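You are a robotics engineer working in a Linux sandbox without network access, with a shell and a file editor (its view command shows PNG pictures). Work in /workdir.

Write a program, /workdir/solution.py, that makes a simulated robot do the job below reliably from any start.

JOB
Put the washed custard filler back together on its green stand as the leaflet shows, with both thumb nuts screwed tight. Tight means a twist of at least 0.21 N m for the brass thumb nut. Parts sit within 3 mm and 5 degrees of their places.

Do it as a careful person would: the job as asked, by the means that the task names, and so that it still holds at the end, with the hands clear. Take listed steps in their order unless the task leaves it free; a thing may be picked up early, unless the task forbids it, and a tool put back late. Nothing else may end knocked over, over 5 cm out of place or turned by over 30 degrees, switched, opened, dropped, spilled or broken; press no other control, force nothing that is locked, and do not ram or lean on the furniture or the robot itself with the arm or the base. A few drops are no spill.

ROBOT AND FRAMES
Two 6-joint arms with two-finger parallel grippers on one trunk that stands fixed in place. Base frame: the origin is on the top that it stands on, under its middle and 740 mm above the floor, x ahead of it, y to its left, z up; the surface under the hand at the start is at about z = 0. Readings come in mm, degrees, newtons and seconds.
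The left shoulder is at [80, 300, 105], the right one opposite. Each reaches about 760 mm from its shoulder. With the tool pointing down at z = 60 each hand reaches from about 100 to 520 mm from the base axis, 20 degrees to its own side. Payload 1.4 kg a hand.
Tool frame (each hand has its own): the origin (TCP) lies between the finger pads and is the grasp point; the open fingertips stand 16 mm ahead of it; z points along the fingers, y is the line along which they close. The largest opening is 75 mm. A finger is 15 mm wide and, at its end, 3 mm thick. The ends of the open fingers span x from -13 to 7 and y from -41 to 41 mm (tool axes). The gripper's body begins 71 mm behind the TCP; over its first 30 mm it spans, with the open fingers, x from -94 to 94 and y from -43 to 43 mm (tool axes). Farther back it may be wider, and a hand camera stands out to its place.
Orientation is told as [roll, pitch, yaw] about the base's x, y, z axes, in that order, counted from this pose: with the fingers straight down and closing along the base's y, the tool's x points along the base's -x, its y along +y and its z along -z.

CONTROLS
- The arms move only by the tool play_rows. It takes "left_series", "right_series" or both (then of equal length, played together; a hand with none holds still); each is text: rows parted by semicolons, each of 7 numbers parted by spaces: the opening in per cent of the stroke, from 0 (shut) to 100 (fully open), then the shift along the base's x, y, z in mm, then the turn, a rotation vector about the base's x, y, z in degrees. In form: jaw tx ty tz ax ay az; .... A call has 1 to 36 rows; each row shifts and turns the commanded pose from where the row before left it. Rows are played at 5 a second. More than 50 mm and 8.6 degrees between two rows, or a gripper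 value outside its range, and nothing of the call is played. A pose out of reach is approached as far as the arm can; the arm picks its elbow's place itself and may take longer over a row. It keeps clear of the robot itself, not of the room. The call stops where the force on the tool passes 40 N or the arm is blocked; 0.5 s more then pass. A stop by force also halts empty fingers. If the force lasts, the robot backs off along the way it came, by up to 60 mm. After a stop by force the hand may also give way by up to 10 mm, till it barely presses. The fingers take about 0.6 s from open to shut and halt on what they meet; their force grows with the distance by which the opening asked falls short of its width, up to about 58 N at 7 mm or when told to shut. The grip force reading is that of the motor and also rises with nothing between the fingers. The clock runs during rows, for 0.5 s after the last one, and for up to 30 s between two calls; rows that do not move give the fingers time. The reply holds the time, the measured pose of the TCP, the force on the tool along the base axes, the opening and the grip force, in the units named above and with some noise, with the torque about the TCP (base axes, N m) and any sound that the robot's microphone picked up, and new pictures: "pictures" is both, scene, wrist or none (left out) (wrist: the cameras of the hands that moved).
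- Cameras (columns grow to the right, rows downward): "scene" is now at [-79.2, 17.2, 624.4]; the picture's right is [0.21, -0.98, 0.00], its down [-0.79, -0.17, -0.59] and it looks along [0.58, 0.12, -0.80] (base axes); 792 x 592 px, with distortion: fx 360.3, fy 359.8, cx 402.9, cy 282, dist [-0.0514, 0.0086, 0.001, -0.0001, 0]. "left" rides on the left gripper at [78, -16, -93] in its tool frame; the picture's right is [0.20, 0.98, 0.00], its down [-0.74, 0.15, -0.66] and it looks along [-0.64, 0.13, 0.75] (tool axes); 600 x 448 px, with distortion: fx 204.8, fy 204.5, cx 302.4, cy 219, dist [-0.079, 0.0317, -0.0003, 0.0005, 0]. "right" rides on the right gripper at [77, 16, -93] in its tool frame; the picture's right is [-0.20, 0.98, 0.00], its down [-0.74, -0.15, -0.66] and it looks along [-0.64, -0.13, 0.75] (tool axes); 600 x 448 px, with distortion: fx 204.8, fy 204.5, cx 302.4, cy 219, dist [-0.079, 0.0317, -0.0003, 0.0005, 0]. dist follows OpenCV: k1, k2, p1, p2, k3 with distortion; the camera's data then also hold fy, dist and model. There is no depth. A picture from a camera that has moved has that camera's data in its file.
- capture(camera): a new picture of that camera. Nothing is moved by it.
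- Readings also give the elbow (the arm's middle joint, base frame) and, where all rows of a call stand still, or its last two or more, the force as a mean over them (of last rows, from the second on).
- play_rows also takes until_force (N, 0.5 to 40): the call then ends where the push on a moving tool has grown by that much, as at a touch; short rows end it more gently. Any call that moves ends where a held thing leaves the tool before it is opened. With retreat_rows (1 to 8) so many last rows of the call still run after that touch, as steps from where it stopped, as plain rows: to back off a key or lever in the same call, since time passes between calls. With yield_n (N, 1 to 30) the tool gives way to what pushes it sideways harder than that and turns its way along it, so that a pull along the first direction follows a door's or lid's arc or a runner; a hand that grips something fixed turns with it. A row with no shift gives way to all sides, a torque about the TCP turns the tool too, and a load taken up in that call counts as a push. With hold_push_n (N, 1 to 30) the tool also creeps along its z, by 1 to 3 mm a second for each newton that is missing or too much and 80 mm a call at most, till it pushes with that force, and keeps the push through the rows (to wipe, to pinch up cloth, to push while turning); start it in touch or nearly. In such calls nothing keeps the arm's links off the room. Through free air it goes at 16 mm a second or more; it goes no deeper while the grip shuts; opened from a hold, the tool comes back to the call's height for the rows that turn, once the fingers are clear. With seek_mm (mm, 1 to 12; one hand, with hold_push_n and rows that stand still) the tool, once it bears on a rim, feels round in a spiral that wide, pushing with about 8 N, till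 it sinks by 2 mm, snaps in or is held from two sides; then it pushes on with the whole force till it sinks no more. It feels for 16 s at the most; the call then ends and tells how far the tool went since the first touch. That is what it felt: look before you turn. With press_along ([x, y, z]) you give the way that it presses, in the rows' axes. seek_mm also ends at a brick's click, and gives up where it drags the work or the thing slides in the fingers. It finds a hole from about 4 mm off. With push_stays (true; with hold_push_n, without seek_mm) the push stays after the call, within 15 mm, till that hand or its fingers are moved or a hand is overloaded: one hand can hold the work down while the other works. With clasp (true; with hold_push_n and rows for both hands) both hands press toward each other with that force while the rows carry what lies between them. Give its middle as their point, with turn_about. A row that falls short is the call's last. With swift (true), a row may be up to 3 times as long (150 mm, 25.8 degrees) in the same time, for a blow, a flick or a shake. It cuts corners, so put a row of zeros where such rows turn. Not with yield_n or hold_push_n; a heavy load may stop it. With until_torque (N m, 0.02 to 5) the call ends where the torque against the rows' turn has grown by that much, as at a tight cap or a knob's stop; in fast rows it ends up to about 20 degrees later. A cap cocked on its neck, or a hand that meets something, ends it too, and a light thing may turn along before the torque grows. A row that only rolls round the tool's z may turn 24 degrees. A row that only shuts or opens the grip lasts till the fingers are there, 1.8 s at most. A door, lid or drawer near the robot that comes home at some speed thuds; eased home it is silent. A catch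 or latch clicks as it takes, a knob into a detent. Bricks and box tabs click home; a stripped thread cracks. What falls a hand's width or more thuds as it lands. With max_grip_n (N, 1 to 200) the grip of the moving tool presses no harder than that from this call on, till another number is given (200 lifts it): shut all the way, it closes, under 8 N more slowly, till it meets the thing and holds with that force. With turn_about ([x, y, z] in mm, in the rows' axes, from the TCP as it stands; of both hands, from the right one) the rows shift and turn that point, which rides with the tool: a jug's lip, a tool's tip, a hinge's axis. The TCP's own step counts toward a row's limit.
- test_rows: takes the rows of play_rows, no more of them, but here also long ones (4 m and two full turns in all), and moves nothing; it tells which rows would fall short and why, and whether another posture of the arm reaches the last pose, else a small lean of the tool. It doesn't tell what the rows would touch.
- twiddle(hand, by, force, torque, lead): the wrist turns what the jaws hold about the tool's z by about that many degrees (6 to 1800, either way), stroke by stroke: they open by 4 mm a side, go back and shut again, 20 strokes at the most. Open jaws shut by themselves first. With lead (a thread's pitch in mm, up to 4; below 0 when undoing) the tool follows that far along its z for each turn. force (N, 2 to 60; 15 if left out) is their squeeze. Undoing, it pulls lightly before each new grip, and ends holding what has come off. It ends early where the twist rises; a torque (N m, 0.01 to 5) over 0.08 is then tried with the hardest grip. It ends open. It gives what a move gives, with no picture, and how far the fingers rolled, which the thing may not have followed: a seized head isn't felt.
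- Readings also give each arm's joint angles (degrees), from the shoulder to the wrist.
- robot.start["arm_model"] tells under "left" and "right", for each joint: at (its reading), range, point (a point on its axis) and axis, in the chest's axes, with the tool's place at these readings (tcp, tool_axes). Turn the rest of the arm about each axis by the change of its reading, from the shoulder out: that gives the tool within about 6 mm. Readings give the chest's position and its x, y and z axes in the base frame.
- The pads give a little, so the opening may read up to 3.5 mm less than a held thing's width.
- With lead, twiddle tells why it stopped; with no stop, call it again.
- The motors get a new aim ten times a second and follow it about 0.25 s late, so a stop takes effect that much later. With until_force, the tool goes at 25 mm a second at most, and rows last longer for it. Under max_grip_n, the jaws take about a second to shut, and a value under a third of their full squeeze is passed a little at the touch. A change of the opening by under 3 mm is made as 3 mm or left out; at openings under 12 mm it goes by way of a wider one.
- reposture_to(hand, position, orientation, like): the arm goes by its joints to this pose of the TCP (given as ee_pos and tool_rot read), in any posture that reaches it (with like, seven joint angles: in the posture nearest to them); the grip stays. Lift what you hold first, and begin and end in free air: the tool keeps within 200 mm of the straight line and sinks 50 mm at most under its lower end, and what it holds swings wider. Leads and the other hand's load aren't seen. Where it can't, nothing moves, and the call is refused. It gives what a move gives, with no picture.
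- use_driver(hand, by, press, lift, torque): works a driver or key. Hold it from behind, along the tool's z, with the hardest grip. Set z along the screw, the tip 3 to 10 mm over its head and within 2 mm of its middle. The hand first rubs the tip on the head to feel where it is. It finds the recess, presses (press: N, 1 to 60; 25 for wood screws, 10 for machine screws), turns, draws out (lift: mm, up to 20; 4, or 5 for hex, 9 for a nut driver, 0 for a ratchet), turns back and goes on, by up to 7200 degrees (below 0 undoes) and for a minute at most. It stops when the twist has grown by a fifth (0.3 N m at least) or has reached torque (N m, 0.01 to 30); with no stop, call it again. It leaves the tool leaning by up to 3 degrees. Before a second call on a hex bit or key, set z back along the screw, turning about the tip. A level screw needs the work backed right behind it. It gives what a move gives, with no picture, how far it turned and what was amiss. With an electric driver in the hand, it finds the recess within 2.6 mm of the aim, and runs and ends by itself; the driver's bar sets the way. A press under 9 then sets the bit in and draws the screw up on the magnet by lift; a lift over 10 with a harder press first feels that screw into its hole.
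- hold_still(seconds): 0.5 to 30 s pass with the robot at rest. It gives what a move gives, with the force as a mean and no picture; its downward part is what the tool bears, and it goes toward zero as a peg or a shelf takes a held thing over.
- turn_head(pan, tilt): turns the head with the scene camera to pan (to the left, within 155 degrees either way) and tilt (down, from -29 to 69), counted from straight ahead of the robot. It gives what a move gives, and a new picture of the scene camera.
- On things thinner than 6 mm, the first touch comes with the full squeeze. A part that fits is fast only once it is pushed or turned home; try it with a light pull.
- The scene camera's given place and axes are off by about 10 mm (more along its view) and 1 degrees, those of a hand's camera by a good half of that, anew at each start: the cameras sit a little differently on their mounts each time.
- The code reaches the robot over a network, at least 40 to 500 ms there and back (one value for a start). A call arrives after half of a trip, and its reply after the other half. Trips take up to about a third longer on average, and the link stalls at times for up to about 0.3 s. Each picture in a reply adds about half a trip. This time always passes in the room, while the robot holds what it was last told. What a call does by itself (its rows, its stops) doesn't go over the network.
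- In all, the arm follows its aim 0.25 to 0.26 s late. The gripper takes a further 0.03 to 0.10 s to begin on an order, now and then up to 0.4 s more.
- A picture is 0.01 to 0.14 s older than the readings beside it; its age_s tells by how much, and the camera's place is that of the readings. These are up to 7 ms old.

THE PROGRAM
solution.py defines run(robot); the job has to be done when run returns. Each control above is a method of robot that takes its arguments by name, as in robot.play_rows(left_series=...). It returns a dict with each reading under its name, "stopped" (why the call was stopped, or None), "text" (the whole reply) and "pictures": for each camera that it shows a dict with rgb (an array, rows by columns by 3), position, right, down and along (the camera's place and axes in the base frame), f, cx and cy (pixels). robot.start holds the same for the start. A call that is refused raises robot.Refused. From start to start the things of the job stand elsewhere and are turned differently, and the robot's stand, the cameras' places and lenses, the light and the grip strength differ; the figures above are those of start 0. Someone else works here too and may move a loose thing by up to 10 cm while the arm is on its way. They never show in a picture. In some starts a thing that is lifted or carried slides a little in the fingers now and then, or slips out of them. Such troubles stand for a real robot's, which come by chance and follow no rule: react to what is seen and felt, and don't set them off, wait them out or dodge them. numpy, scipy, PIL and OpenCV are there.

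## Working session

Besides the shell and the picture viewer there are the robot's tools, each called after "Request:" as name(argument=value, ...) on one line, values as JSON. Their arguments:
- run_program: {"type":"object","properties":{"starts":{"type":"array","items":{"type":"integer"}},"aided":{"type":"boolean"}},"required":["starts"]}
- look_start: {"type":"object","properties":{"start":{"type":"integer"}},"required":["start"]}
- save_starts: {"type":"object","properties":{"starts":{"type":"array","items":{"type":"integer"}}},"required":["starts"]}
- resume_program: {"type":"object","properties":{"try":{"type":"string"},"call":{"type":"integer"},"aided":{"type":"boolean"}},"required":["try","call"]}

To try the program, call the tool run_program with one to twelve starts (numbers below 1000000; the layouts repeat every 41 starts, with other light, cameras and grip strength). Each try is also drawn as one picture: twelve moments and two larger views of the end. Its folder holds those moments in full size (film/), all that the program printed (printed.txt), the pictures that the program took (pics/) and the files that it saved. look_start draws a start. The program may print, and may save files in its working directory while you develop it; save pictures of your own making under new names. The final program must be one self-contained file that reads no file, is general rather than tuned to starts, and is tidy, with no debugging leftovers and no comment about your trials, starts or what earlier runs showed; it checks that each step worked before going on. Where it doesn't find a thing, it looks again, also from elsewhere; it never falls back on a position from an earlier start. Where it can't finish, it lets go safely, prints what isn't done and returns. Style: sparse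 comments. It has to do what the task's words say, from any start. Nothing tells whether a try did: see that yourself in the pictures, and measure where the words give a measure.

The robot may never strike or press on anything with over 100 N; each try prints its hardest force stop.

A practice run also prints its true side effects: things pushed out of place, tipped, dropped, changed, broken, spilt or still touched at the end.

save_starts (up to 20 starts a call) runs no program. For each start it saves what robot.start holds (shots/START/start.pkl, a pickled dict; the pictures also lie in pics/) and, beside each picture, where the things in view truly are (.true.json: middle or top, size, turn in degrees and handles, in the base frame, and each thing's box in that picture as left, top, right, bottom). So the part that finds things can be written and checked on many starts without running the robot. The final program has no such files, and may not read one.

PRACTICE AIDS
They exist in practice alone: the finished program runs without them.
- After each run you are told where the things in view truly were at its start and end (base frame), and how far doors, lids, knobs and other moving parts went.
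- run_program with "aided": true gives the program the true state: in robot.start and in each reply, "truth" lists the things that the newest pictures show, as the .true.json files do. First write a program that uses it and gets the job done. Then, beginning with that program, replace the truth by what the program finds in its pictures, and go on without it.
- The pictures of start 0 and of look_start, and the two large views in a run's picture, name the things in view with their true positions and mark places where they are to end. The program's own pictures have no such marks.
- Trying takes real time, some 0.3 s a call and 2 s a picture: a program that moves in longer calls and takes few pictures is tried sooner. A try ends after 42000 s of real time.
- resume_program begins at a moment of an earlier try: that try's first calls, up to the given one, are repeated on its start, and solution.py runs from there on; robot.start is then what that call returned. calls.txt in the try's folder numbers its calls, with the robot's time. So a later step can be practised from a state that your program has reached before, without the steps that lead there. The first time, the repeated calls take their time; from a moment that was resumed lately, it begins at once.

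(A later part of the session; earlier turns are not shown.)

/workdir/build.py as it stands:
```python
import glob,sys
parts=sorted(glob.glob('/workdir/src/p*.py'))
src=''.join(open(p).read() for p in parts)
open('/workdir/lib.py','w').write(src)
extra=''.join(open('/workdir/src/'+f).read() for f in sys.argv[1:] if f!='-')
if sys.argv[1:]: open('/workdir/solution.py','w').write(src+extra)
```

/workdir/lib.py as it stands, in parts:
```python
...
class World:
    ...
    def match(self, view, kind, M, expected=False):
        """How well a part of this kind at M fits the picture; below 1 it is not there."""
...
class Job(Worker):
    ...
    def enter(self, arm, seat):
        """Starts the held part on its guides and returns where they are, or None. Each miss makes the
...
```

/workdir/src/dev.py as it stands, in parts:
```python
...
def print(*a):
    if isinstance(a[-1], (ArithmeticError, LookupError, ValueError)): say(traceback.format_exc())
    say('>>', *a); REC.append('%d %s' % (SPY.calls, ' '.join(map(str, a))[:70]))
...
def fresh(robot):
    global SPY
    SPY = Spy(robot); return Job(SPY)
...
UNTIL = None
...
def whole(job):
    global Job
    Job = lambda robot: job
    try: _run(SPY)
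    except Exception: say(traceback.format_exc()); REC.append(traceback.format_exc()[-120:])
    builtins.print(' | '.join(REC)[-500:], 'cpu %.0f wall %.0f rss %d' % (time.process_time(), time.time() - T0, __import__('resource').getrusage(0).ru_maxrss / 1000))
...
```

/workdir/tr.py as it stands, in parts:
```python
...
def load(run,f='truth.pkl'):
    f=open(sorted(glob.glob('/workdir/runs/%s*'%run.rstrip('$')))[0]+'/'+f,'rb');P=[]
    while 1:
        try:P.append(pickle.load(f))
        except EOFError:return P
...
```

View /tmp/m1.png

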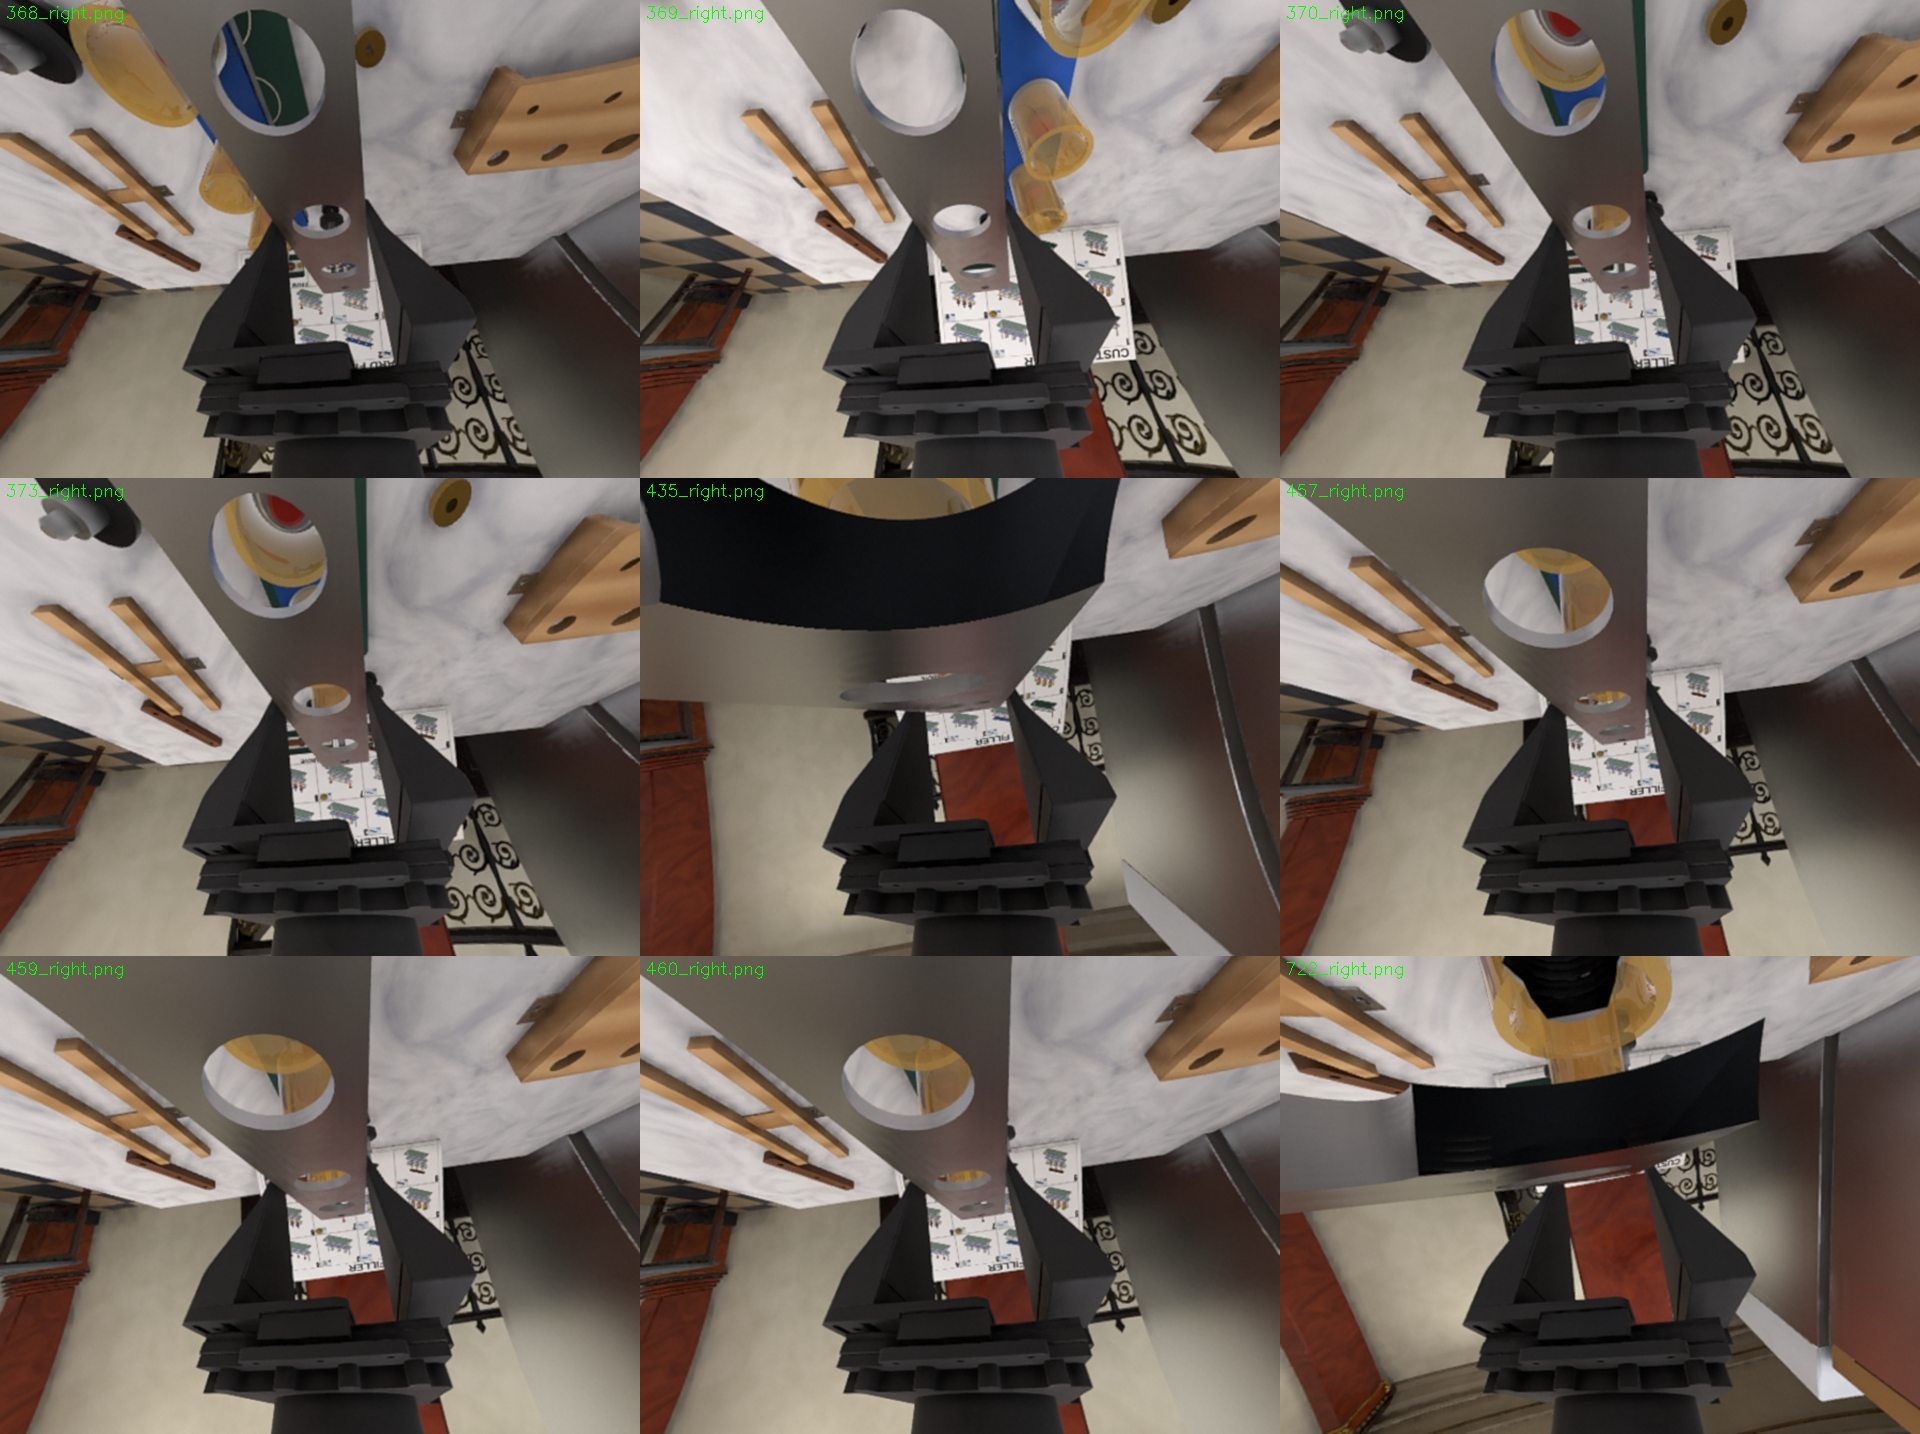

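View /tmp/m.png

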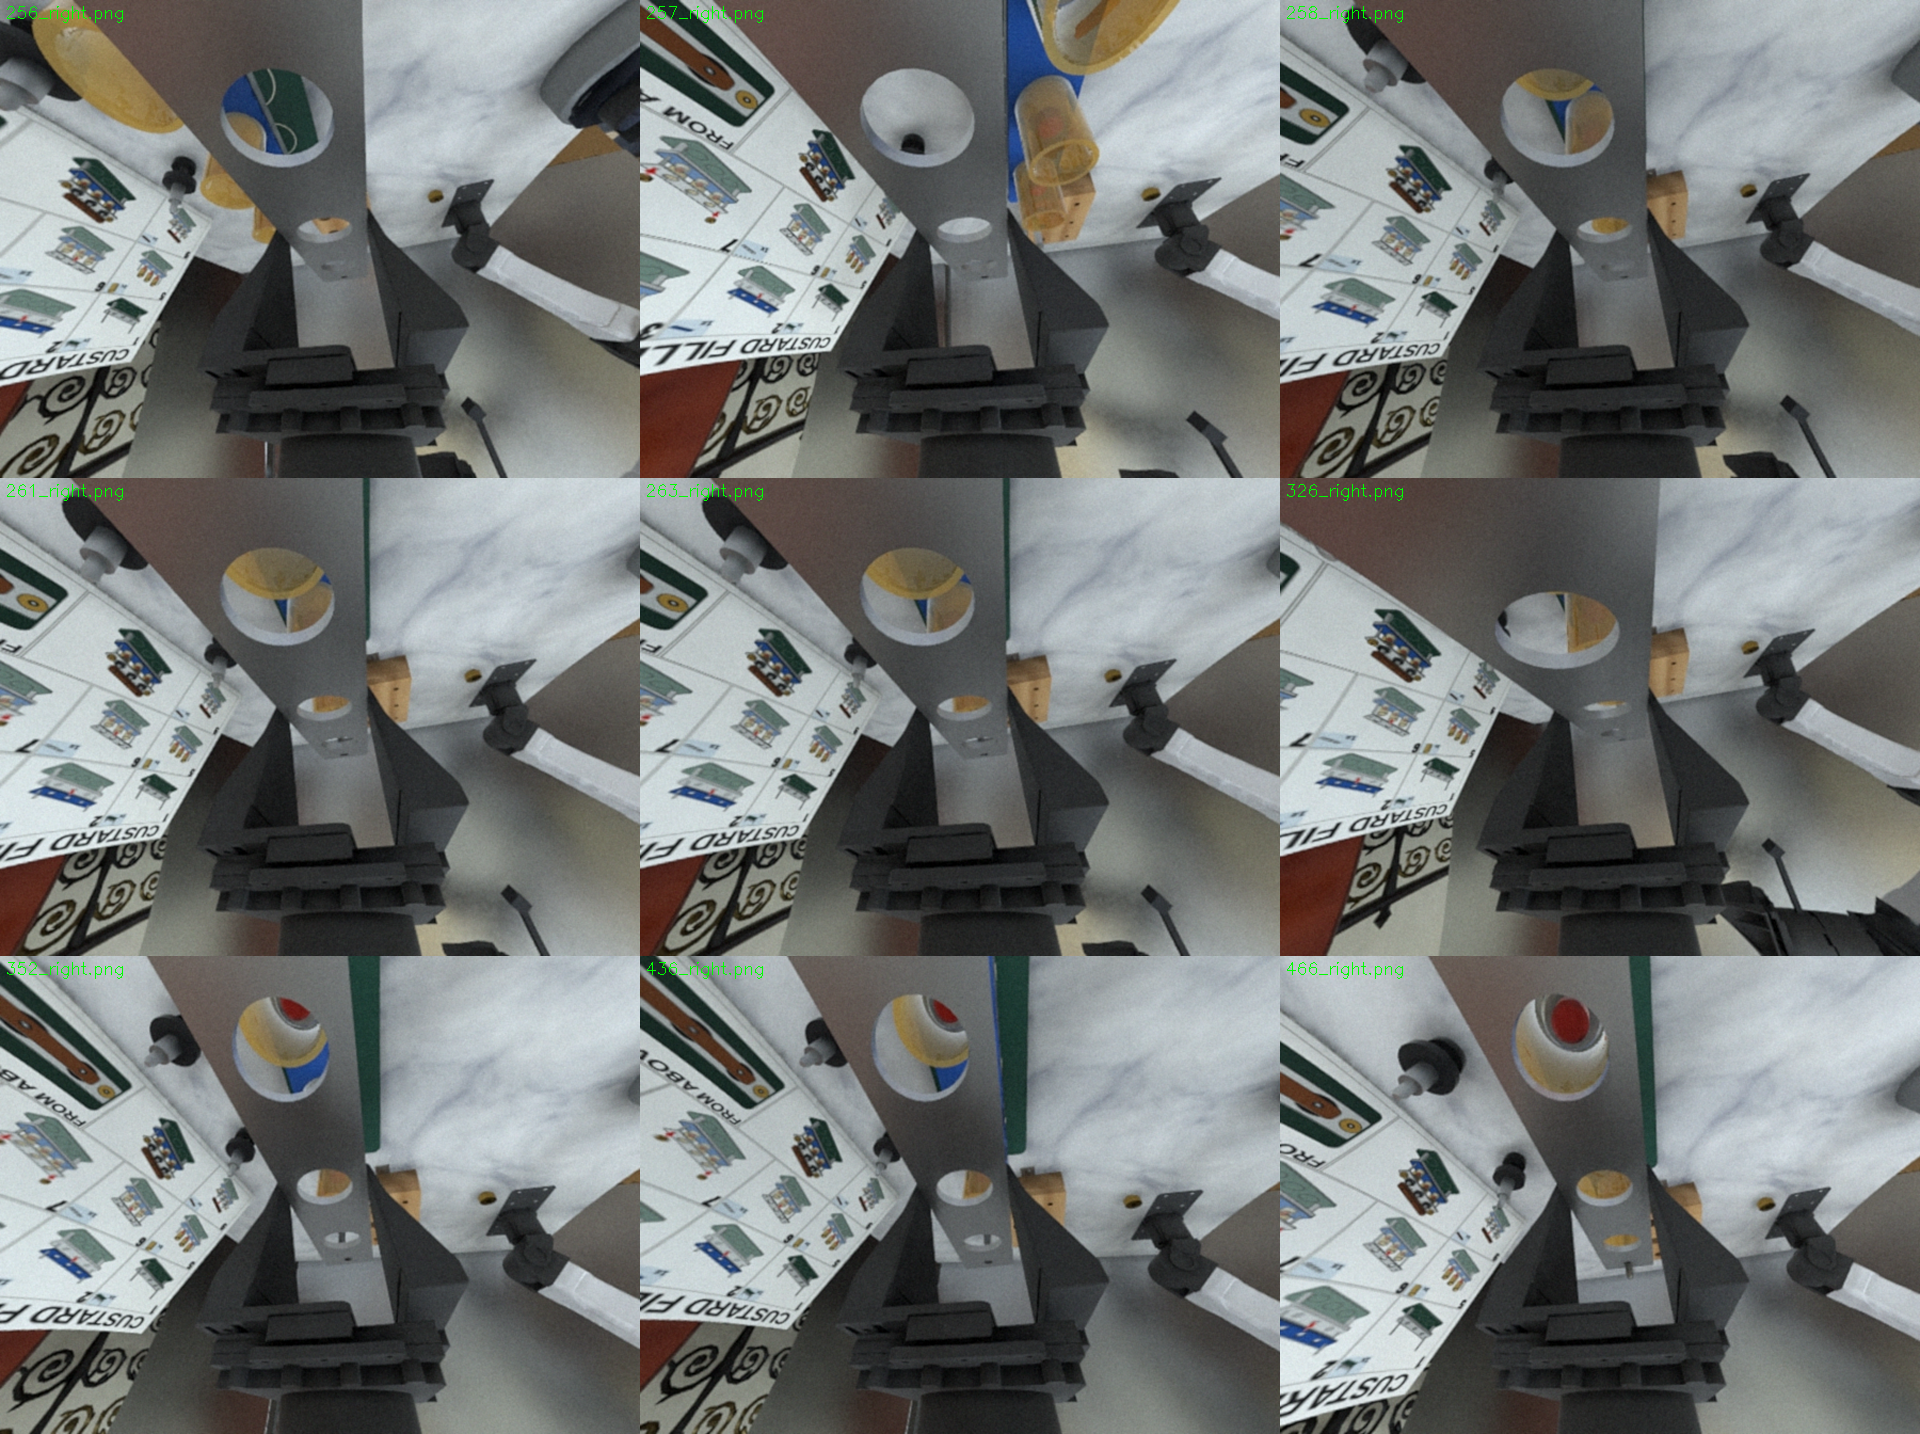

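```bash
cd /workdir && python - <<'EOF'
import re,glob
for kind in ('gasket','plate','bar'):
    out=[]
    for f in sorted(glob.glob('runs/0[78][1569]_*/log.txt')):
        last=None
        for l in open(f):
            m=re.match(r"\[(\d+) .*?\] (pick|enter) \('%s', (.*)"%kind,l)
            if m:
                if m[2]=='pick': last=int(m[1]),m[3][1],re.findall(r"'([^']*)'\)",m[3])[0]
                elif last: out.append((int(m[1])-last[0],f.split('/')[1][9:],last[1],last[2],re.sub(r'[a-z()\s]','',m[3])))
    print(kind,sorted(o[0] for o in out))
    for o in sorted(out)[-9:]: print('  ',o)
EOF
cat acc.py; cat tr.py; sed -n 1,125p src/p4_rig.py
```

```text
gasket [4, 4, 5, 5, 5, 5, 5, 5, 5, 5, 5, 5, 5, 5, 5, 5, 5, 6, 6, 6, 6, 6, 6, 6, 6, 6, 6, 6, 6, 6, 6, 6, 6, 7, 7, 7, 7, 8, 9, 10, 10, 11, 12, 13, 15, 15]
   (8, '1036', 'r', '10/-64', '[-0.2,-0.3,-0.]')
   (9, '1013', 'r', '24/-66', '[-0.2,-0.2,0.1]')
   (10, '123022', 'l', '9/1', '[-0.,-0.1,-0.1]')
   (10, '410', 'r', '17/-66', '[0.1,0.3,0.]')
   (11, '123019', 'r', '10/-0', '[-0.2,0.1,0.1]')
   (12, '82031', 'r', '10/0', '[-0.3,0.,0.]')
   (13, '1021', 'r', '24/-48', '[0.3,-0.2,-0.]')
   (15, '1016', 'r', '-24/13', '[-0.1,0.4,0.1]')
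   (15, '1026', 'r', '10/1', '[-0.4,0.2,-0.]')
plate [4, 4, 5, 5, 5, 5, 5, 5, 5, 5, 5, 5, 5, 5, 5, 6, 6, 6, 6, 6, 6, 6, 6, 6, 6, 6, 6, 7, 7, 7, 7, 7, 7, 7, 7, 7, 7, 7, 9, 9, 11, 12, 18, 21, 31]
   (7, '431', 'r', '28/-1', '[-0.3,-0.2,-0.1]')
   (7, '82031', 'r', '17/-0', '[-0.5,-0.1,0.]')
   (9, '1032', 'l', '10/-44', '[0.2,0.2,0.]')
   (9, '410010', 'l', '24/0', '[-0.1,-0.3,-0.1]')
   (11, '41036', 'l', '38/11', '[-0.5,-0.1,-0.1]')
   (12, '1019', 'l', '38/10', '[0.2,0.4,0.]')
   (18, '123019', 'r', '17/-0', '[-0.6,-0.,-0.]')
   (21, '1017', 'r', '31/0', '[-0.3,-0.4,-0.]')
   (31, '1027', 'r', '35/-13', '[0.4,-0.3,-0.1]')
bar [3, 4, 4, 4, 4, 4, 4, 5, 5, 5, 5, 5, 5, 5, 5, 5, 5, 5, 5, 5, 5, 5, 5, 5, 5, 5, 5, 5, 6, 6, 6, 6, 6, 6, 6, 6, 6, 6, 6, 7, 9, 11, 15, 18, 30, 62, 65]
   (6, '82024', 'r', '38/0', '[0.4,0.1,-0.]')
   (7, '1018', 'r', '53/58', '[-0.5,0.1,0.]')
   (9, '82031', 'r', '28/-0', '[-1.,0.2,0.1]')
   (11, '1037', 'r', '53/15', '[1.1,0.1,0.1]')
   (15, '1039', 'r', '45/1', '[-1.1,0.5,0.1]')
   (18, '410010', 'r', '53/-58', '[0.,-0.7,0.1]')
   (30, '413', 'l', '45/58', '[0.4,1.4,0.1]')
   (62, '431', 'r', '38/2', 'F')
   (65, '1012', 'l', '38/57', 'F')
import sys,glob,pickle,os
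from tr import load
from lib import *
np.set_printoptions(precision=1,suppress=True,linewidth=200)
run,kind=sys.argv[1:3];a,b=(map(int,sys.argv[3:5]) if sys.argv[3:] else (0,9999))
d=sorted(glob.glob("/workdir/runs/%s*"%run))[0];ck=pickle.load(open(d+'/ck_gasket.pkl','rb'));c=Calibration();c.__dict__.update(ck['cal']);S=c.stand()
P={p['call']:p for p in load(run,'plays.pkl')};TS={};s=None
for n,p,T in load(run):
    s=next((t for t in T if 'stand' in t['name']),s);TS[n]=s
for f in sorted(glob.glob(d+'/v/*held_%s*'%kind)):
    v=pickle.load(open(f,'rb'));k=f.split('_')[-1][:-4]
    if not a<=v['call']<=b: continue
    X=apply(v['M'],SHAPES[k].centre);e=apply(inverse(S),X);s=TS[v['call']]
    ts=[t for t in v['truth'] if t['name'].endswith(k)]
    if not ts: continue
    t=min(ts,key=lambda t:length(t['centre']-X));r=S[:3,:3].T@(np.array(t['centre'])-[*s['centre'][:2],0]);p=P[v['call']]
    print(v['call'],os.path.basename(f)[:3],k,'est',e,'true',r,'err',e-r,'up',np.degrees((inverse(S)@v['M'])[:2,2]),t['tilt'],'G' if os.path.exists(d+'/o/'+os.path.basename(f)[:3]+'_stand.jpg') else '-','yaw %.1f'%heading(v['M'][:3,0]),t['yaw']+90)
import pickle,sys,numpy as np,glob
def load(run,f='truth.pkl'):
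    f=open(sorted(glob.glob('/workdir/runs/%s*'%run.rstrip('$')))[0]+'/'+f,'rb');P=[]
    while 1:
        try:P.append(pickle.load(f))
        except EOFError:return P
if __name__=='__main__':
    # tr.py RUN name from to : true place in the stand's frame (foot) of things whose place changes
    run,name,a,b=sys.argv[1:5];S=None;seen=set();last=-1
    for c,p,T in load(run):
        for t in T:
            if 'stand' in t['name']: S=t
        for t in T:
            k=(t['name'],*t['centre'],t['tilt'])
            if name in t['name'] and k not in seen:
                seen.add(k)
                if int(a)<=c<=int(b):
                    y=np.radians(S['yaw']+90);d=np.subtract(t['centre'],S['centre'])
                    print(c,'p%d'%p,t['name'].split()[-1],[int(v) for v in t['centre']],'rel %.0f %.0f'%(d[0]*np.cos(y)+d[1]*np.sin(y),-d[0]*np.sin(y)+d[1]*np.cos(y)),'yaw %.0f tilt %.0f'%(t['yaw'],t['tilt']))


# ---------------------------------------------------------------- calibration

class Calibration:
    """Kalman filter over each arm's joint offsets, their drift, backlash, camera mount and base, over the
    scene camera's mount, and over the stand's pose."""

    SCENE, STAND = slice(60, 66), slice(66, 72)
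    DRIFT = np.array([.04, .12, .12, .12, .06, .06])

    def __init__(self):
        arm = [1.2, 1.2, 1.2, 3, 3, 3, *self.DRIFT, .06, .03, .03, .03, .04, .04,
               5, 3.5, 5.5, .5, .5, .5, 8, 8, 5, .8, .8, .1]
        self.P = spread(*arm, *arm, 10, 10, 15, 1.2, 1.2, 1.2, 40, 40, .1, .03, .03, 8)
        self.x = np.zeros(72)
        for side in SIDES.values():
            self.x[self.block(side, 2)] = .2, .06, .06, .06, .1, .1
        self.origin = pose()

    @staticmethod
    def block(side, k):
        start = 15 * (1 - side) + 6 * k
        return slice(start, start + 6)

    def error(self, side, pull, x=None):
        fixed, drift, backlash = ((self.x if x is None else x)[self.block(side, k)] for k in range(3))
        return fixed + drift - backlash * pull

    def mount(self, side, x=None):
        return nudge(MOUNTS[side], (self.x if x is None else x)[self.block(side, 3)])

    def base(self, side, x=None):
        foot = pose([60, 300 * side, 0])
        return nudge(foot, (self.x if x is None else x)[self.block(side, 4)]) @ inverse(foot)

    def stand(self, x=None):
        return nudge(self.origin, (self.x if x is None else x)[self.STAND])

    def moved(self, side, degrees):
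        keep, block = np.exp(-degrees / 60), self.block(side, 1)
        self.x[block] *= keep
        self.P[block] *= keep
        self.P[:, block] *= keep
        self.P[block, block] += spread(*self.DRIFT) * (1 - keep ** 2)

    def loosen(self, shift, spin):
        self.P[self.STAND, self.STAND] += spread(shift, shift, 0, 0, 0, spin)

    def linearise(self, model, x):
        M = model(x)
        return M, np.transpose([offset(model(x + .01 * e), M) / .01 for e in np.eye(len(x))])

    def measure(self, view, shape, eye, thing, least=.45):
        """Fits the shape, whose pose is thing(x), in a view from eye(x), and learns from it."""
        view.pose = eye(self.x)

        def model(x):
            return view.pose @ inverse(eye(x)) @ thing(x)

        expected, H = self.linearise(model, self.x)
        floor = spread(.1, .1, .1, .04, .04, .04)
        cov = H @ self.P @ H.T + floor
        wide = np.trace(cov[:3, :3]) > 3 ** 2
        for effort in (1, 3) if wide else (0, 1):
            M = search([view], shape, expected, cov * (1.5 if wide else 9), 900 * effort, 6) if effort else expected
            M, known = fit([view], shape, M, expected, 9 * cov, (4, 3, 2, 2) if effort else (3, 2, 2))
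            edge, _, share = quality([view], shape, M)
            miss = offset(M, expected)
            if edge > least and share > .12 and miss @ np.linalg.solve(9 * cov, miss) < 12:
                break
        else:
            return False
        noise = np.linalg.inv(known + np.linalg.inv(9 * cov)) + floor
        x = self.x
        for _ in range(3 if wide else 1):
            predicted, H = self.linearise(model, x) if x is not self.x else (expected, H)
            gain = self.P @ H.T @ np.linalg.inv(H @ self.P @ H.T + noise)
            x = self.x + gain @ (offset(M, predicted) + H @ (x - self.x))
        self.x, self.P = x, self.P - gain @ H @ self.P
        self.P = (self.P + self.P.T) / 2
        view.pose = eye(self.x)
        return True


# ---------------------------------------------------------------- arms

WEIGHTS = {'plate': 1.5, 'gasket': .5, 'bar': .6}


class Trouble(Exception):
    pass


def row(opening, step):
    return ' '.join(f'{v:.2f}' for v in (opening / .75, *step))


class Arm:
    """Moves in joint space and feeds forward the sag and friction of each joint."""

    SLACK = np.array([.35, 1.05, 1.25, .9, .65, .85])
    STIFFNESS = np.array([1.4, 1.4, 1.4, .17, .17, .087])
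    # Degrees without load, and per N m of the arm's own weight.
    SAG = np.array([[0, .06, 0, .13, 0, 0], [0, .04, 0, .59, .38, 0]])
    FRICTION = np.array([[.35, .42, .27, .58, .73, .74], [0, .09, .09, 0, .49, 0]])
    CENTRES = (0, 0, 130), (120, 0, 55), (0, 0, -30), (-44, 0, -110)

    def __init__(self, robot, name, calibration):
        self.robot, self.name, self.side, self.calibration = robot, name, SIDES[name], calibration
        self.jaw, self.held, self.grip, self.taken = 75., None, None, None
        self.trim, self.ways = np.zeros((3, 6)), np.zeros(6, int)
        self.verdicts, self.snags = {}, 0
        self.read(robot.start)
        self.anchor()

    def anchor(self, asked=None, short=None):
        """After a stop the robot aims at where the tool is; after a row that fell short by so many
        millimetres and degrees, at a pose that much nearer to it than the one asked."""
        self.sent = forward(self.side, self.q)
        if short:
            d = offset(self.sent, asked).reshape(2, 3)
            self.sent = nudge(asked, (d.T * np.minimum(1, np.float64(short) / (length(d) + 1e-6))).T.ravel())
        self.aim, self.unsure = joints(self.side, self.sent, True), 1.5
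```

```bash
cd /workdir && cat > src/x4.py <<'EOF'

def run(robot):
    global VERBOSE, UNTIL, CAP
    VERBOSE = False; UNTIL = 'plate'; CAP = 2000
    job = fresh(robot); enter = job.enter
    def once(arm, seat):
        global VERBOSE
        r = enter(arm, seat)
        if r is None and arm.held.kind == 'plate': raise RuntimeError('stop')
        return r
    job.enter = once
    whole(job)
EOF
python build.py dev.py x4.py && python lint.py | head -1
```

```text
unused globals set()
```

Request:
run_program(starts=[2054,2058,1027,1017], aided=true)

```text
start 2054: the program ran to its end; ended at 742 s after 255 calls; force stops 0; side effects: none; picture: runs/090_start2054/film.png
truly, at the start (base frame, mm): custard filler stand middle [363.0, -105.0, 84.0], turned -96.0 degrees; white nozzle middle [304.0, 380.0, 26.0], turned 108.0 degrees; white nozzle middle [185.0, -102.0, 26.0], turned -83.0 degrees; white nozzle middle [148.0, -6.0, 26.0], turned 125.0 degrees; blue gasket middle [305.0, -410.0, 18.0], turned -90.0 degrees; red valve middle [295.0, 270.0, 42.0], turned -90.0 degrees; red valve middle [295.0, 200.0, 42.0], turned -90.0 degrees; red valve middle [295.0, 130.0, 42.0], turned -90.0 degrees; amber barrel middle [516.0, 145.0, 31.0], turned -49.0 degrees; amber barrel middle [483.0, 314.0, 31.0], turned -112.0 degrees; amber barrel middle [414.0, 117.0, 31.0], turned 33.0 degrees; clamp plate middle [395.0, -410.0, 19.0], turned -90.0 degrees; wooden push bar middle [546.0, -452.0, 20.0], turned -6.0 degrees; black piston middle [516.0, -39.0, 44.0], turned 119.0 degrees; black piston middle [533.0, -315.0, 44.0], turned -117.0 degrees; black piston middle [495.0, -179.0, 44.0], turned -37.0 degrees
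truly, at the end (base frame, mm): custard filler stand middle [363.0, -105.0, 84.0], turned -96.0 degrees; blue gasket middle [363.0, -105.0, 82.0], turned 84.0 degrees; amber barrel middle [362.0, -105.0, 115.0], turned -85.0 degrees; amber barrel middle [355.0, -181.0, 115.0], turned -163.0 degrees; amber barrel middle [372.0, -29.0, 115.0], turned -19.0 degrees; clamp plate middle [363.0, -104.0, 149.0], turned 84.0 degrees; wooden push bar middle [546.0, -452.0, 20.0], turned -6.0 degrees; black piston middle [516.0, -39.0, 44.0], turned 119.0 degrees; black piston middle [533.0, -315.0, 44.0], turned -117.0 degrees; black piston middle [495.0, -179.0, 44.0], turned -37.0 degrees; brass thumb nut middle [140.0, 203.0, 9.0], turned -180.0 degrees; brass thumb nut middle [161.0, -206.0, 9.0], turned 43.0 degrees
253 Giving up: until | 255 Not done: 2 x nut not in place, 3 x piston not in place, 1 x bar not i cpu 55 wall 969 rss 226

start 2058: the program ran to its end; ended at 822 s after 276 calls; force stops 0; side effects: none; picture: runs/090_start2058/film.png
truly, at the start (base frame, mm): custard filler stand middle [277.0, -158.0, 84.0], turned -175.0 degrees; white nozzle middle [83.0, 153.0, 26.0], turned -104.0 degrees; white nozzle middle [543.0, 11.0, 26.0], turned 174.0 degrees; white nozzle middle [387.0, 76.0, 13.0], turned -56.0 degrees; blue gasket middle [305.0, -410.0, 18.0], turned -90.0 degrees; red valve middle [295.0, 270.0, 42.0], turned -90.0 degrees; red valve middle [295.0, 200.0, 42.0], turned -90.0 degrees; red valve middle [295.0, 130.0, 42.0], turned -90.0 degrees; amber barrel middle [399.0, 359.0, 31.0], turned -28.0 degrees; amber barrel middle [579.0, 169.0, 31.0], turned 169.0 degrees; amber barrel middle [150.0, 45.0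, 31.0], turned -55.0 degrees; clamp plate middle [395.0, -410.0, 19.0], turned -90.0 degrees; wooden push bar middle [558.0, -466.0, 9.0], turned -168.0 degrees; black piston middle [531.0, -186.0, 44.0], turned 20.0 degrees; black piston middle [208.0, -299.0, 44.0], turned -40.0 degrees; black piston middle [469.0, -86.0, 44.0], turned 0.0 degrees
truly, at the end (base frame, mm): custard filler stand middle [277.0, -158.0, 84.0], turned -175.0 degrees; blue gasket middle [277.0, -159.0, 82.0], turned 5.0 degrees; amber barrel middle [277.0, -158.0, 115.0], turned -113.0 degrees; amber barrel middle [201.0, -166.0, 115.0], turned 70.0 degrees; amber barrel middle [352.0, -151.0, 115.0], turned -172.0 degrees; clamp plate middle [277.0, -158.0, 149.0], turned 6.0 degrees; wooden push bar middle [558.0, -466.0, 9.0], turned -168.0 degrees; black piston middle [531.0, -186.0, 44.0], turned 20.0 degrees; black piston middle [208.0, -299.0, 44.0], turned -40.0 degrees; black piston middle [469.0, -86.0, 44.0], turned 0.0 degrees; brass thumb nut middle [239.0, -38.0, 9.0], turned -95.0 degrees; brass thumb nut middle [192.0, -443.0, 9.0], turned -74.0 degrees
188 the barrel is not in the fingers | 236 the barrel cannot be taken as planned | 274 Giving up: until | 276 Not done: 2 x nut not in place, 3 x piston not in place, 1 x bar not i cpu 65 wall 1109 rss 228

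start 1027: the program ran to its end; ended at 795 s after 258 calls; force stops 0; side effects: none; picture: runs/090_start1027/film.png
truly, at the start (base frame, mm): custard filler stand middle [357.0, 86.0, 84.0], turned -92.0 degrees; white nozzle middle [233.0, 226.0, 26.0], turned 178.0 degrees; white nozzle middle [151.0, 276.0, 26.0], turned -92.0 degrees; white nozzle middle [153.0, 427.0, 26.0], turned 143.0 degrees; blue gasket middle [305.0, -210.0, 18.0], turned -90.0 degrees; red valve middle [295.0, 470.0, 42.0], turned -90.0 degrees; red valve middle [295.0, 400.0, 42.0], turned -90.0 degrees; red valve middle [295.0, 330.0, 42.0], turned -90.0 degrees; amber barrel middle [523.0, 273.0, 31.0], turned 100.0 degrees; amber barrel middle [408.0, 291.0, 31.0], turned 145.0 degrees; amber barrel middle [164.0, 549.0, 31.0], turned 98.0 degrees; clamp plate middle [395.0, -210.0, 19.0], turned -90.0 degrees; wooden push bar middle [549.0, -74.0, 9.0], turned 88.0 degrees; black piston middle [154.0, 171.0, 44.0], turned 138.0 degrees; black piston middle [534.0, 140.0, 44.0], turned -143.0 degrees; black piston middle [122.0, -38.0, 44.0], turned 20.0 degrees
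truly, at the end (base frame, mm): custard filler stand middle [357.0, 86.0, 84.0], turned -92.0 degrees; blue gasket middle [357.0, 86.0, 82.0], turned -92.0 degrees; amber barrel middle [356.0, 87.0, 115.0], turned 68.0 degrees; amber barrel middle [360.0, 163.0, 115.0], turned 97.0 degrees; amber barrel middle [353.0, 10.0, 115.0], turned -25.0 degrees; clamp plate middle [357.0, 87.0, 149.0], turned -92.0 degrees; wooden push bar middle [549.0, -74.0, 9.0], turned 88.0 degrees; black piston middle [154.0, 171.0, 44.0], turned 138.0 degrees; black piston middle [534.0, 140.0, 44.0], turned -143.0 degrees; black piston middle [122.0, -38.0, 44.0], turned 20.0 degrees; brass thumb nut middle [466.0, 162.0, 9.0], turned -107.0 degrees; brass thumb nut middle [120.0, -154.0, 9.0], turned 75.0 degrees
256 Giving up: until | 258 Not done: 2 x nut not in place, 3 x piston not in place, 1 x bar not i cpu 59 wall 1032 rss 224

start 1017: the program ran to its end; ended at 785 s after 249 calls; force stops 0; side effects: none; picture: runs/090_start1017/film.png
truly, at the start (base frame, mm): custard filler stand middle [356.0, 5.0, 84.0], turned -90.0 degrees; white nozzle middle [479.0, 115.0, 26.0], turned 150.0 degrees; white nozzle middle [241.0, -70.0, 26.0], turned -92.0 degrees; white nozzle middle [172.0, 328.0, 26.0], turned -50.0 degrees; blue gasket middle [305.0, -310.0, 18.0], turned -90.0 degrees; red valve middle [295.0, 370.0, 42.0], turned -90.0 degrees; red valve middle [295.0, 300.0, 42.0], turned -90.0 degrees; red valve middle [295.0, 230.0, 42.0], turned -90.0 degrees; amber barrel middle [487.0, 419.0, 31.0], turned -180.0 degrees; amber barrel middle [173.0, 423.0, 31.0], turned -105.0 degrees; amber barrel middle [426.0, 341.0, 31.0], turned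 40.0 degrees; clamp plate middle [395.0, -310.0, 19.0], turned -90.0 degrees; wooden push bar middle [516.0, -296.0, 9.0], turned 88.0 degrees; black piston middle [478.0, 41.0, 44.0], turned 152.0 degrees; black piston middle [144.0, 54.0, 44.0], turned 32.0 degrees; black piston middle [185.0, -261.0, 44.0], turned -110.0 degrees
truly, at the end (base frame, mm): custard filler stand middle [356.0, 5.0, 84.0], turned -90.0 degrees; blue gasket middle [356.0, 5.0, 82.0], turned 90.0 degrees; amber barrel middle [357.0, -70.0, 115.0], turned 120.0 degrees; amber barrel middle [356.0, 81.0, 115.0], turned -135.0 degrees; amber barrel middle [356.0, 6.0, 115.0], turned -1.0 degrees; clamp plate middle [357.0, 6.0, 149.0], turned -90.0 degrees; wooden push bar middle [516.0, -296.0, 9.0], turned 88.0 degrees; black piston middle [478.0, 41.0, 44.0], turned 152.0 degrees; black piston middle [144.0, 54.0, 44.0], turned 32.0 degrees; black piston middle [185.0, -261.0, 44.0], turned -110.0 degrees; brass thumb nut middle [495.0, 224.0, 9.0], turned -173.0 degrees; brass thumb nut middle [458.0, -183.0, 9.0], turned -163.0 degrees
105 the nozzle is not where it was | 224 the plate is not in the fingers | 247 Giving up: until | 249 Not done: 2 x nut not in place, 3 x piston not in place, 1 x bar not i cpu 67 wall 961 rss 225
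```

```bash
cd /workdir && cp final_089.py solution.py; for s in 2054 2058 1027 1017; do grep "plate'" runs/090_start$s/log.txt | grep "pick\|enter" | cut -c1-120; python acc.py 090_start$s plate | cut -c1-170; done; python - <<'EOF'
from tr import load
T=load('090_start2054')
print([t for t in T[-3][2] if 'plate' in t['name'] or 'stand' in t['name']])
EOF
```

```text
[229 664s p75] pick ('plate', 'right', [394.0, -411.0, 16.0], '24/-0')
[248 718s p88] enter ('plate', array([ 1. , -0.2,  0.1]))
231 076 plate est [ 64.5   1.2 181.6] true [ 63.4  -0.3 181. ] err [1.1 1.5 0.6] up [-1.  -0.3] 0 - yaw 173.5 174.0
232 077 plate est [-64.    0.2 185.7] true [-65.2  -1.9 185. ] err [1.2 2.1 0.7] up [ 2.8 -0.4] 3 - yaw 173.6 174.0
233 078 plate est [ -0.   -0.  185.2] true [ -1.8  -2.2 184. ] err [1.8 2.2 1.2] up [-0.5  0.1] 0 - yaw 173.1 173.0
236 080 plate est [ -1.9   1.  172. ] true [ -2.9  -1.3 172. ] err [ 1.   2.3 -0. ] up [1.  0.1] 1 - yaw 173.0 173.0
237 081 plate est [ -2.2  -0.5 175.9] true [ -3.8  -2.4 175. ] err [1.5 1.9 0.9] up [0.9 0.1] 1 - yaw 173.0 173.0
240 083 plate est [ -0.3   1.  167.1] true [ -1.9  -1.2 166. ] err [1.5 2.2 1.1] up [0.2 2.2] 3 - yaw 173.1 173.0
241 084 plate est [  0.2   0.6 182.4] true [ -1.9  -1.2 182. ] err [2.1 1.8 0.4] up [0.2 2.5] 2 - yaw 173.2 173.0
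244 086 plate est [ -1.3   1.7 172. ] true [ -1.9  -1.2 172. ] err [ 0.6  2.9 -0. ] up [1.4 0.1] 2 - yaw 173.2 173.0
245 087 plate est [ -1.9   1.3 177.5] true [ -2.9  -1.3 177. ] err [1.  2.6 0.5] up [ 0.9 -0. ] 1 - yaw 173.1 173.0
248 088 plate est [  1.1   0.9 164.5] true [ -0.9  -1.1 164. ] err [2.  2.  0.5] up [ 0.1 -0. ] 1 - yaw 173.6 174.0
249 089 plate est [  1.7   0.5 155.2] true [  0.1  -1.  155. ] err [1.6 1.5 0.2] up [ 0.  -0.4] 1 - yaw 173.5 173.0
250 090 plate est [  1.7   0.9 150.2] true [  0.1  -1.  149. ] err [1.6 1.9 1.2] up [0.6 0.3] 1 - yaw 173.4 174.0
[263 778s p79] pick ('plate', 'right', [395.0, -409.0, 16.0], '17/0')
[269 800s p83] enter ('plate', array([0.2, 0.2, 0. ]))
264 080 plate est [ 67.1  -1.6 184.7] true [ 67.2  -1.6 185. ] err [-0.  -0.1 -0.3] up [-1.4 -0.5] 1 - yaw 95.6 96.0
265 081 plate est [-65.3   0.8 184.5] true [-66.3   0.5 185. ] err [ 0.9  0.3 -0.5] up [-0.4  0.1] 0 - yaw 95.4 95.0
266 082 plate est [ -0.2  -2.5 184. ] true [ -0.3  -3.  184. ] err [0.1 0.5 0. ] up [-0.2 -0. ] 0 - yaw 94.9 95.0
269 083 plate est [  1.    1.2 164.3] true [  0.   0. 164.] err [1.  1.2 0.3] up [0.4 0.2] 1 - yaw 95.5 95.0
270 084 plate est [  0.3   0.3 153.7] true [  0.   0. 154.] err [ 0.3  0.3 -0.3] up [-0.4 -0.1] 0 - yaw 95.3 95.0
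271 085 plate est [  0.2   0.5 149. ] true [  0.   0. 149.] err [ 0.2  0.5 -0. ] up [-0.1 -0.1] 0 - yaw 95.6 96.0
[240 724s p71] pick ('plate', 'right', [394.0, -211.0, 16.0], '35/-1')
[249 754s p77] enter ('plate', array([ 0.1, -0.1,  0.1]))
241 072 plate est [-64.4   0.4 184.2] true [-65.1   0.4 184. ] err [ 0.7 -0.1  0.2] up [-0.1  0.2] 1 - yaw -2.2 -2.0
242 073 plate est [  0.2   1.3 184.9] true [ -0.1   3.  185. ] err [ 0.3 -1.7 -0.1] up [-1.1  0. ] 1 - yaw -2.2 -2.0
246 075 plate est [ -0.6  -0.2 171. ] true [ -1.   1. 171.] err [ 0.5 -1.1  0. ] up [-0.  -0.1] 0 - yaw -2.4 -2.0
247 076 plate est [ -0.3   0.3 166.7] true [ -0.   1. 166.] err [-0.2 -0.7  0.7] up [1.5 0.3] 1 - yaw -2.3 -2.0
249 077 plate est [ -0.3   0.1 163.4] true [ -1.   1. 162.] err [ 0.8 -0.8  1.4] up [-0.8 -0.1] 1 - yaw -2.2 -2.0
250 078 plate est [  0.3  -0.3 154.7] true [ -0.   1. 154.] err [ 0.3 -1.3  0.7] up [ 0.1 -0. ] 0 - yaw -2.4 -2.0
251 079 plate est [  0.9  -0.7 153.9] true [ -0.   1. 154.] err [ 1.  -1.7 -0.1] up [-0.5 -0.2] 1 - yaw -2.4 -2.0
252 080 plate est [  0.2  -1.  151.1] true [ -0.  -0. 150.] err [ 0.2 -1.   1.1] up [-0.5 -0.8] 1 - yaw -2.3 -2.0
253 081 plate est [  0.4  -1.  149.5] true [ -0.   1. 149.] err [ 0.5 -2.   0.5] up [-0.1 -0. ] 0 - yaw -2.5 -2.0
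[223 698s p70] pick ('plate', 'right', [396.0, -309.0, 17.0], '31/0')
[237 740s p75] pick ('plate', 'right', [413.0, -292.0, 17.0], '31/0')
[242 760s p79] enter ('plate', array([-0.2, -0.3, -0. ]))
238 076 plate est [-65.5   0.1 181.3] true [-65.   -0.3 181. ] err [-0.5  0.4  0.3] up [0.6 0.5] 1 - yaw -0.1 0.0
239 077 plate est [ 68.4  -0.1 183.7] true [ 69.    0.3 183. ] err [-0.6 -0.4  0.7] up [-5.  -0.3] 5 G yaw -0.4 0.0
240 078 plate est [ -1.4   1.3 187.8] true [ -0.   2. 188.] err [-1.4 -0.7 -0.2] up [0.1 0.1] 0 - yaw 0.1 0.0
242 079 plate est [ -0.9   0.8 163.4] true [  1.   1. 163.] err [-1.9 -0.3  0.4] up [0.1 0.3] 1 - yaw -0.4 -1.0
243 080 plate est [ -0.5   0.1 154.5] true [  1.   0. 154.] err [-1.5  0.1  0.5] up [0.2 0.1] 0 - yaw -0.3 0.0
244 081 plate est [ -0.1   0.3 149.9] true [  1.   0. 150.] err [-1.1  0.2 -0.1] up [0.1 0.3] 0 - yaw -0.4 0.0
[{'name': 'custard filler stand', 'centre': [363.0, -105.0, 84.0], 'size': [280.0, 110.0, 168.0], 'yaw': -96.0, 'tilt': 0, 'foot_top_z': [0.0, 168.0]}, {'name': 'clamp plate', 'centre': [363.0, -104.0, 149.0], 'size': [272.0, 52.0, 6.0], 'yaw': 84.0, 'tilt': 0, 'foot_top_z': [146.0, 152.0]}]
```

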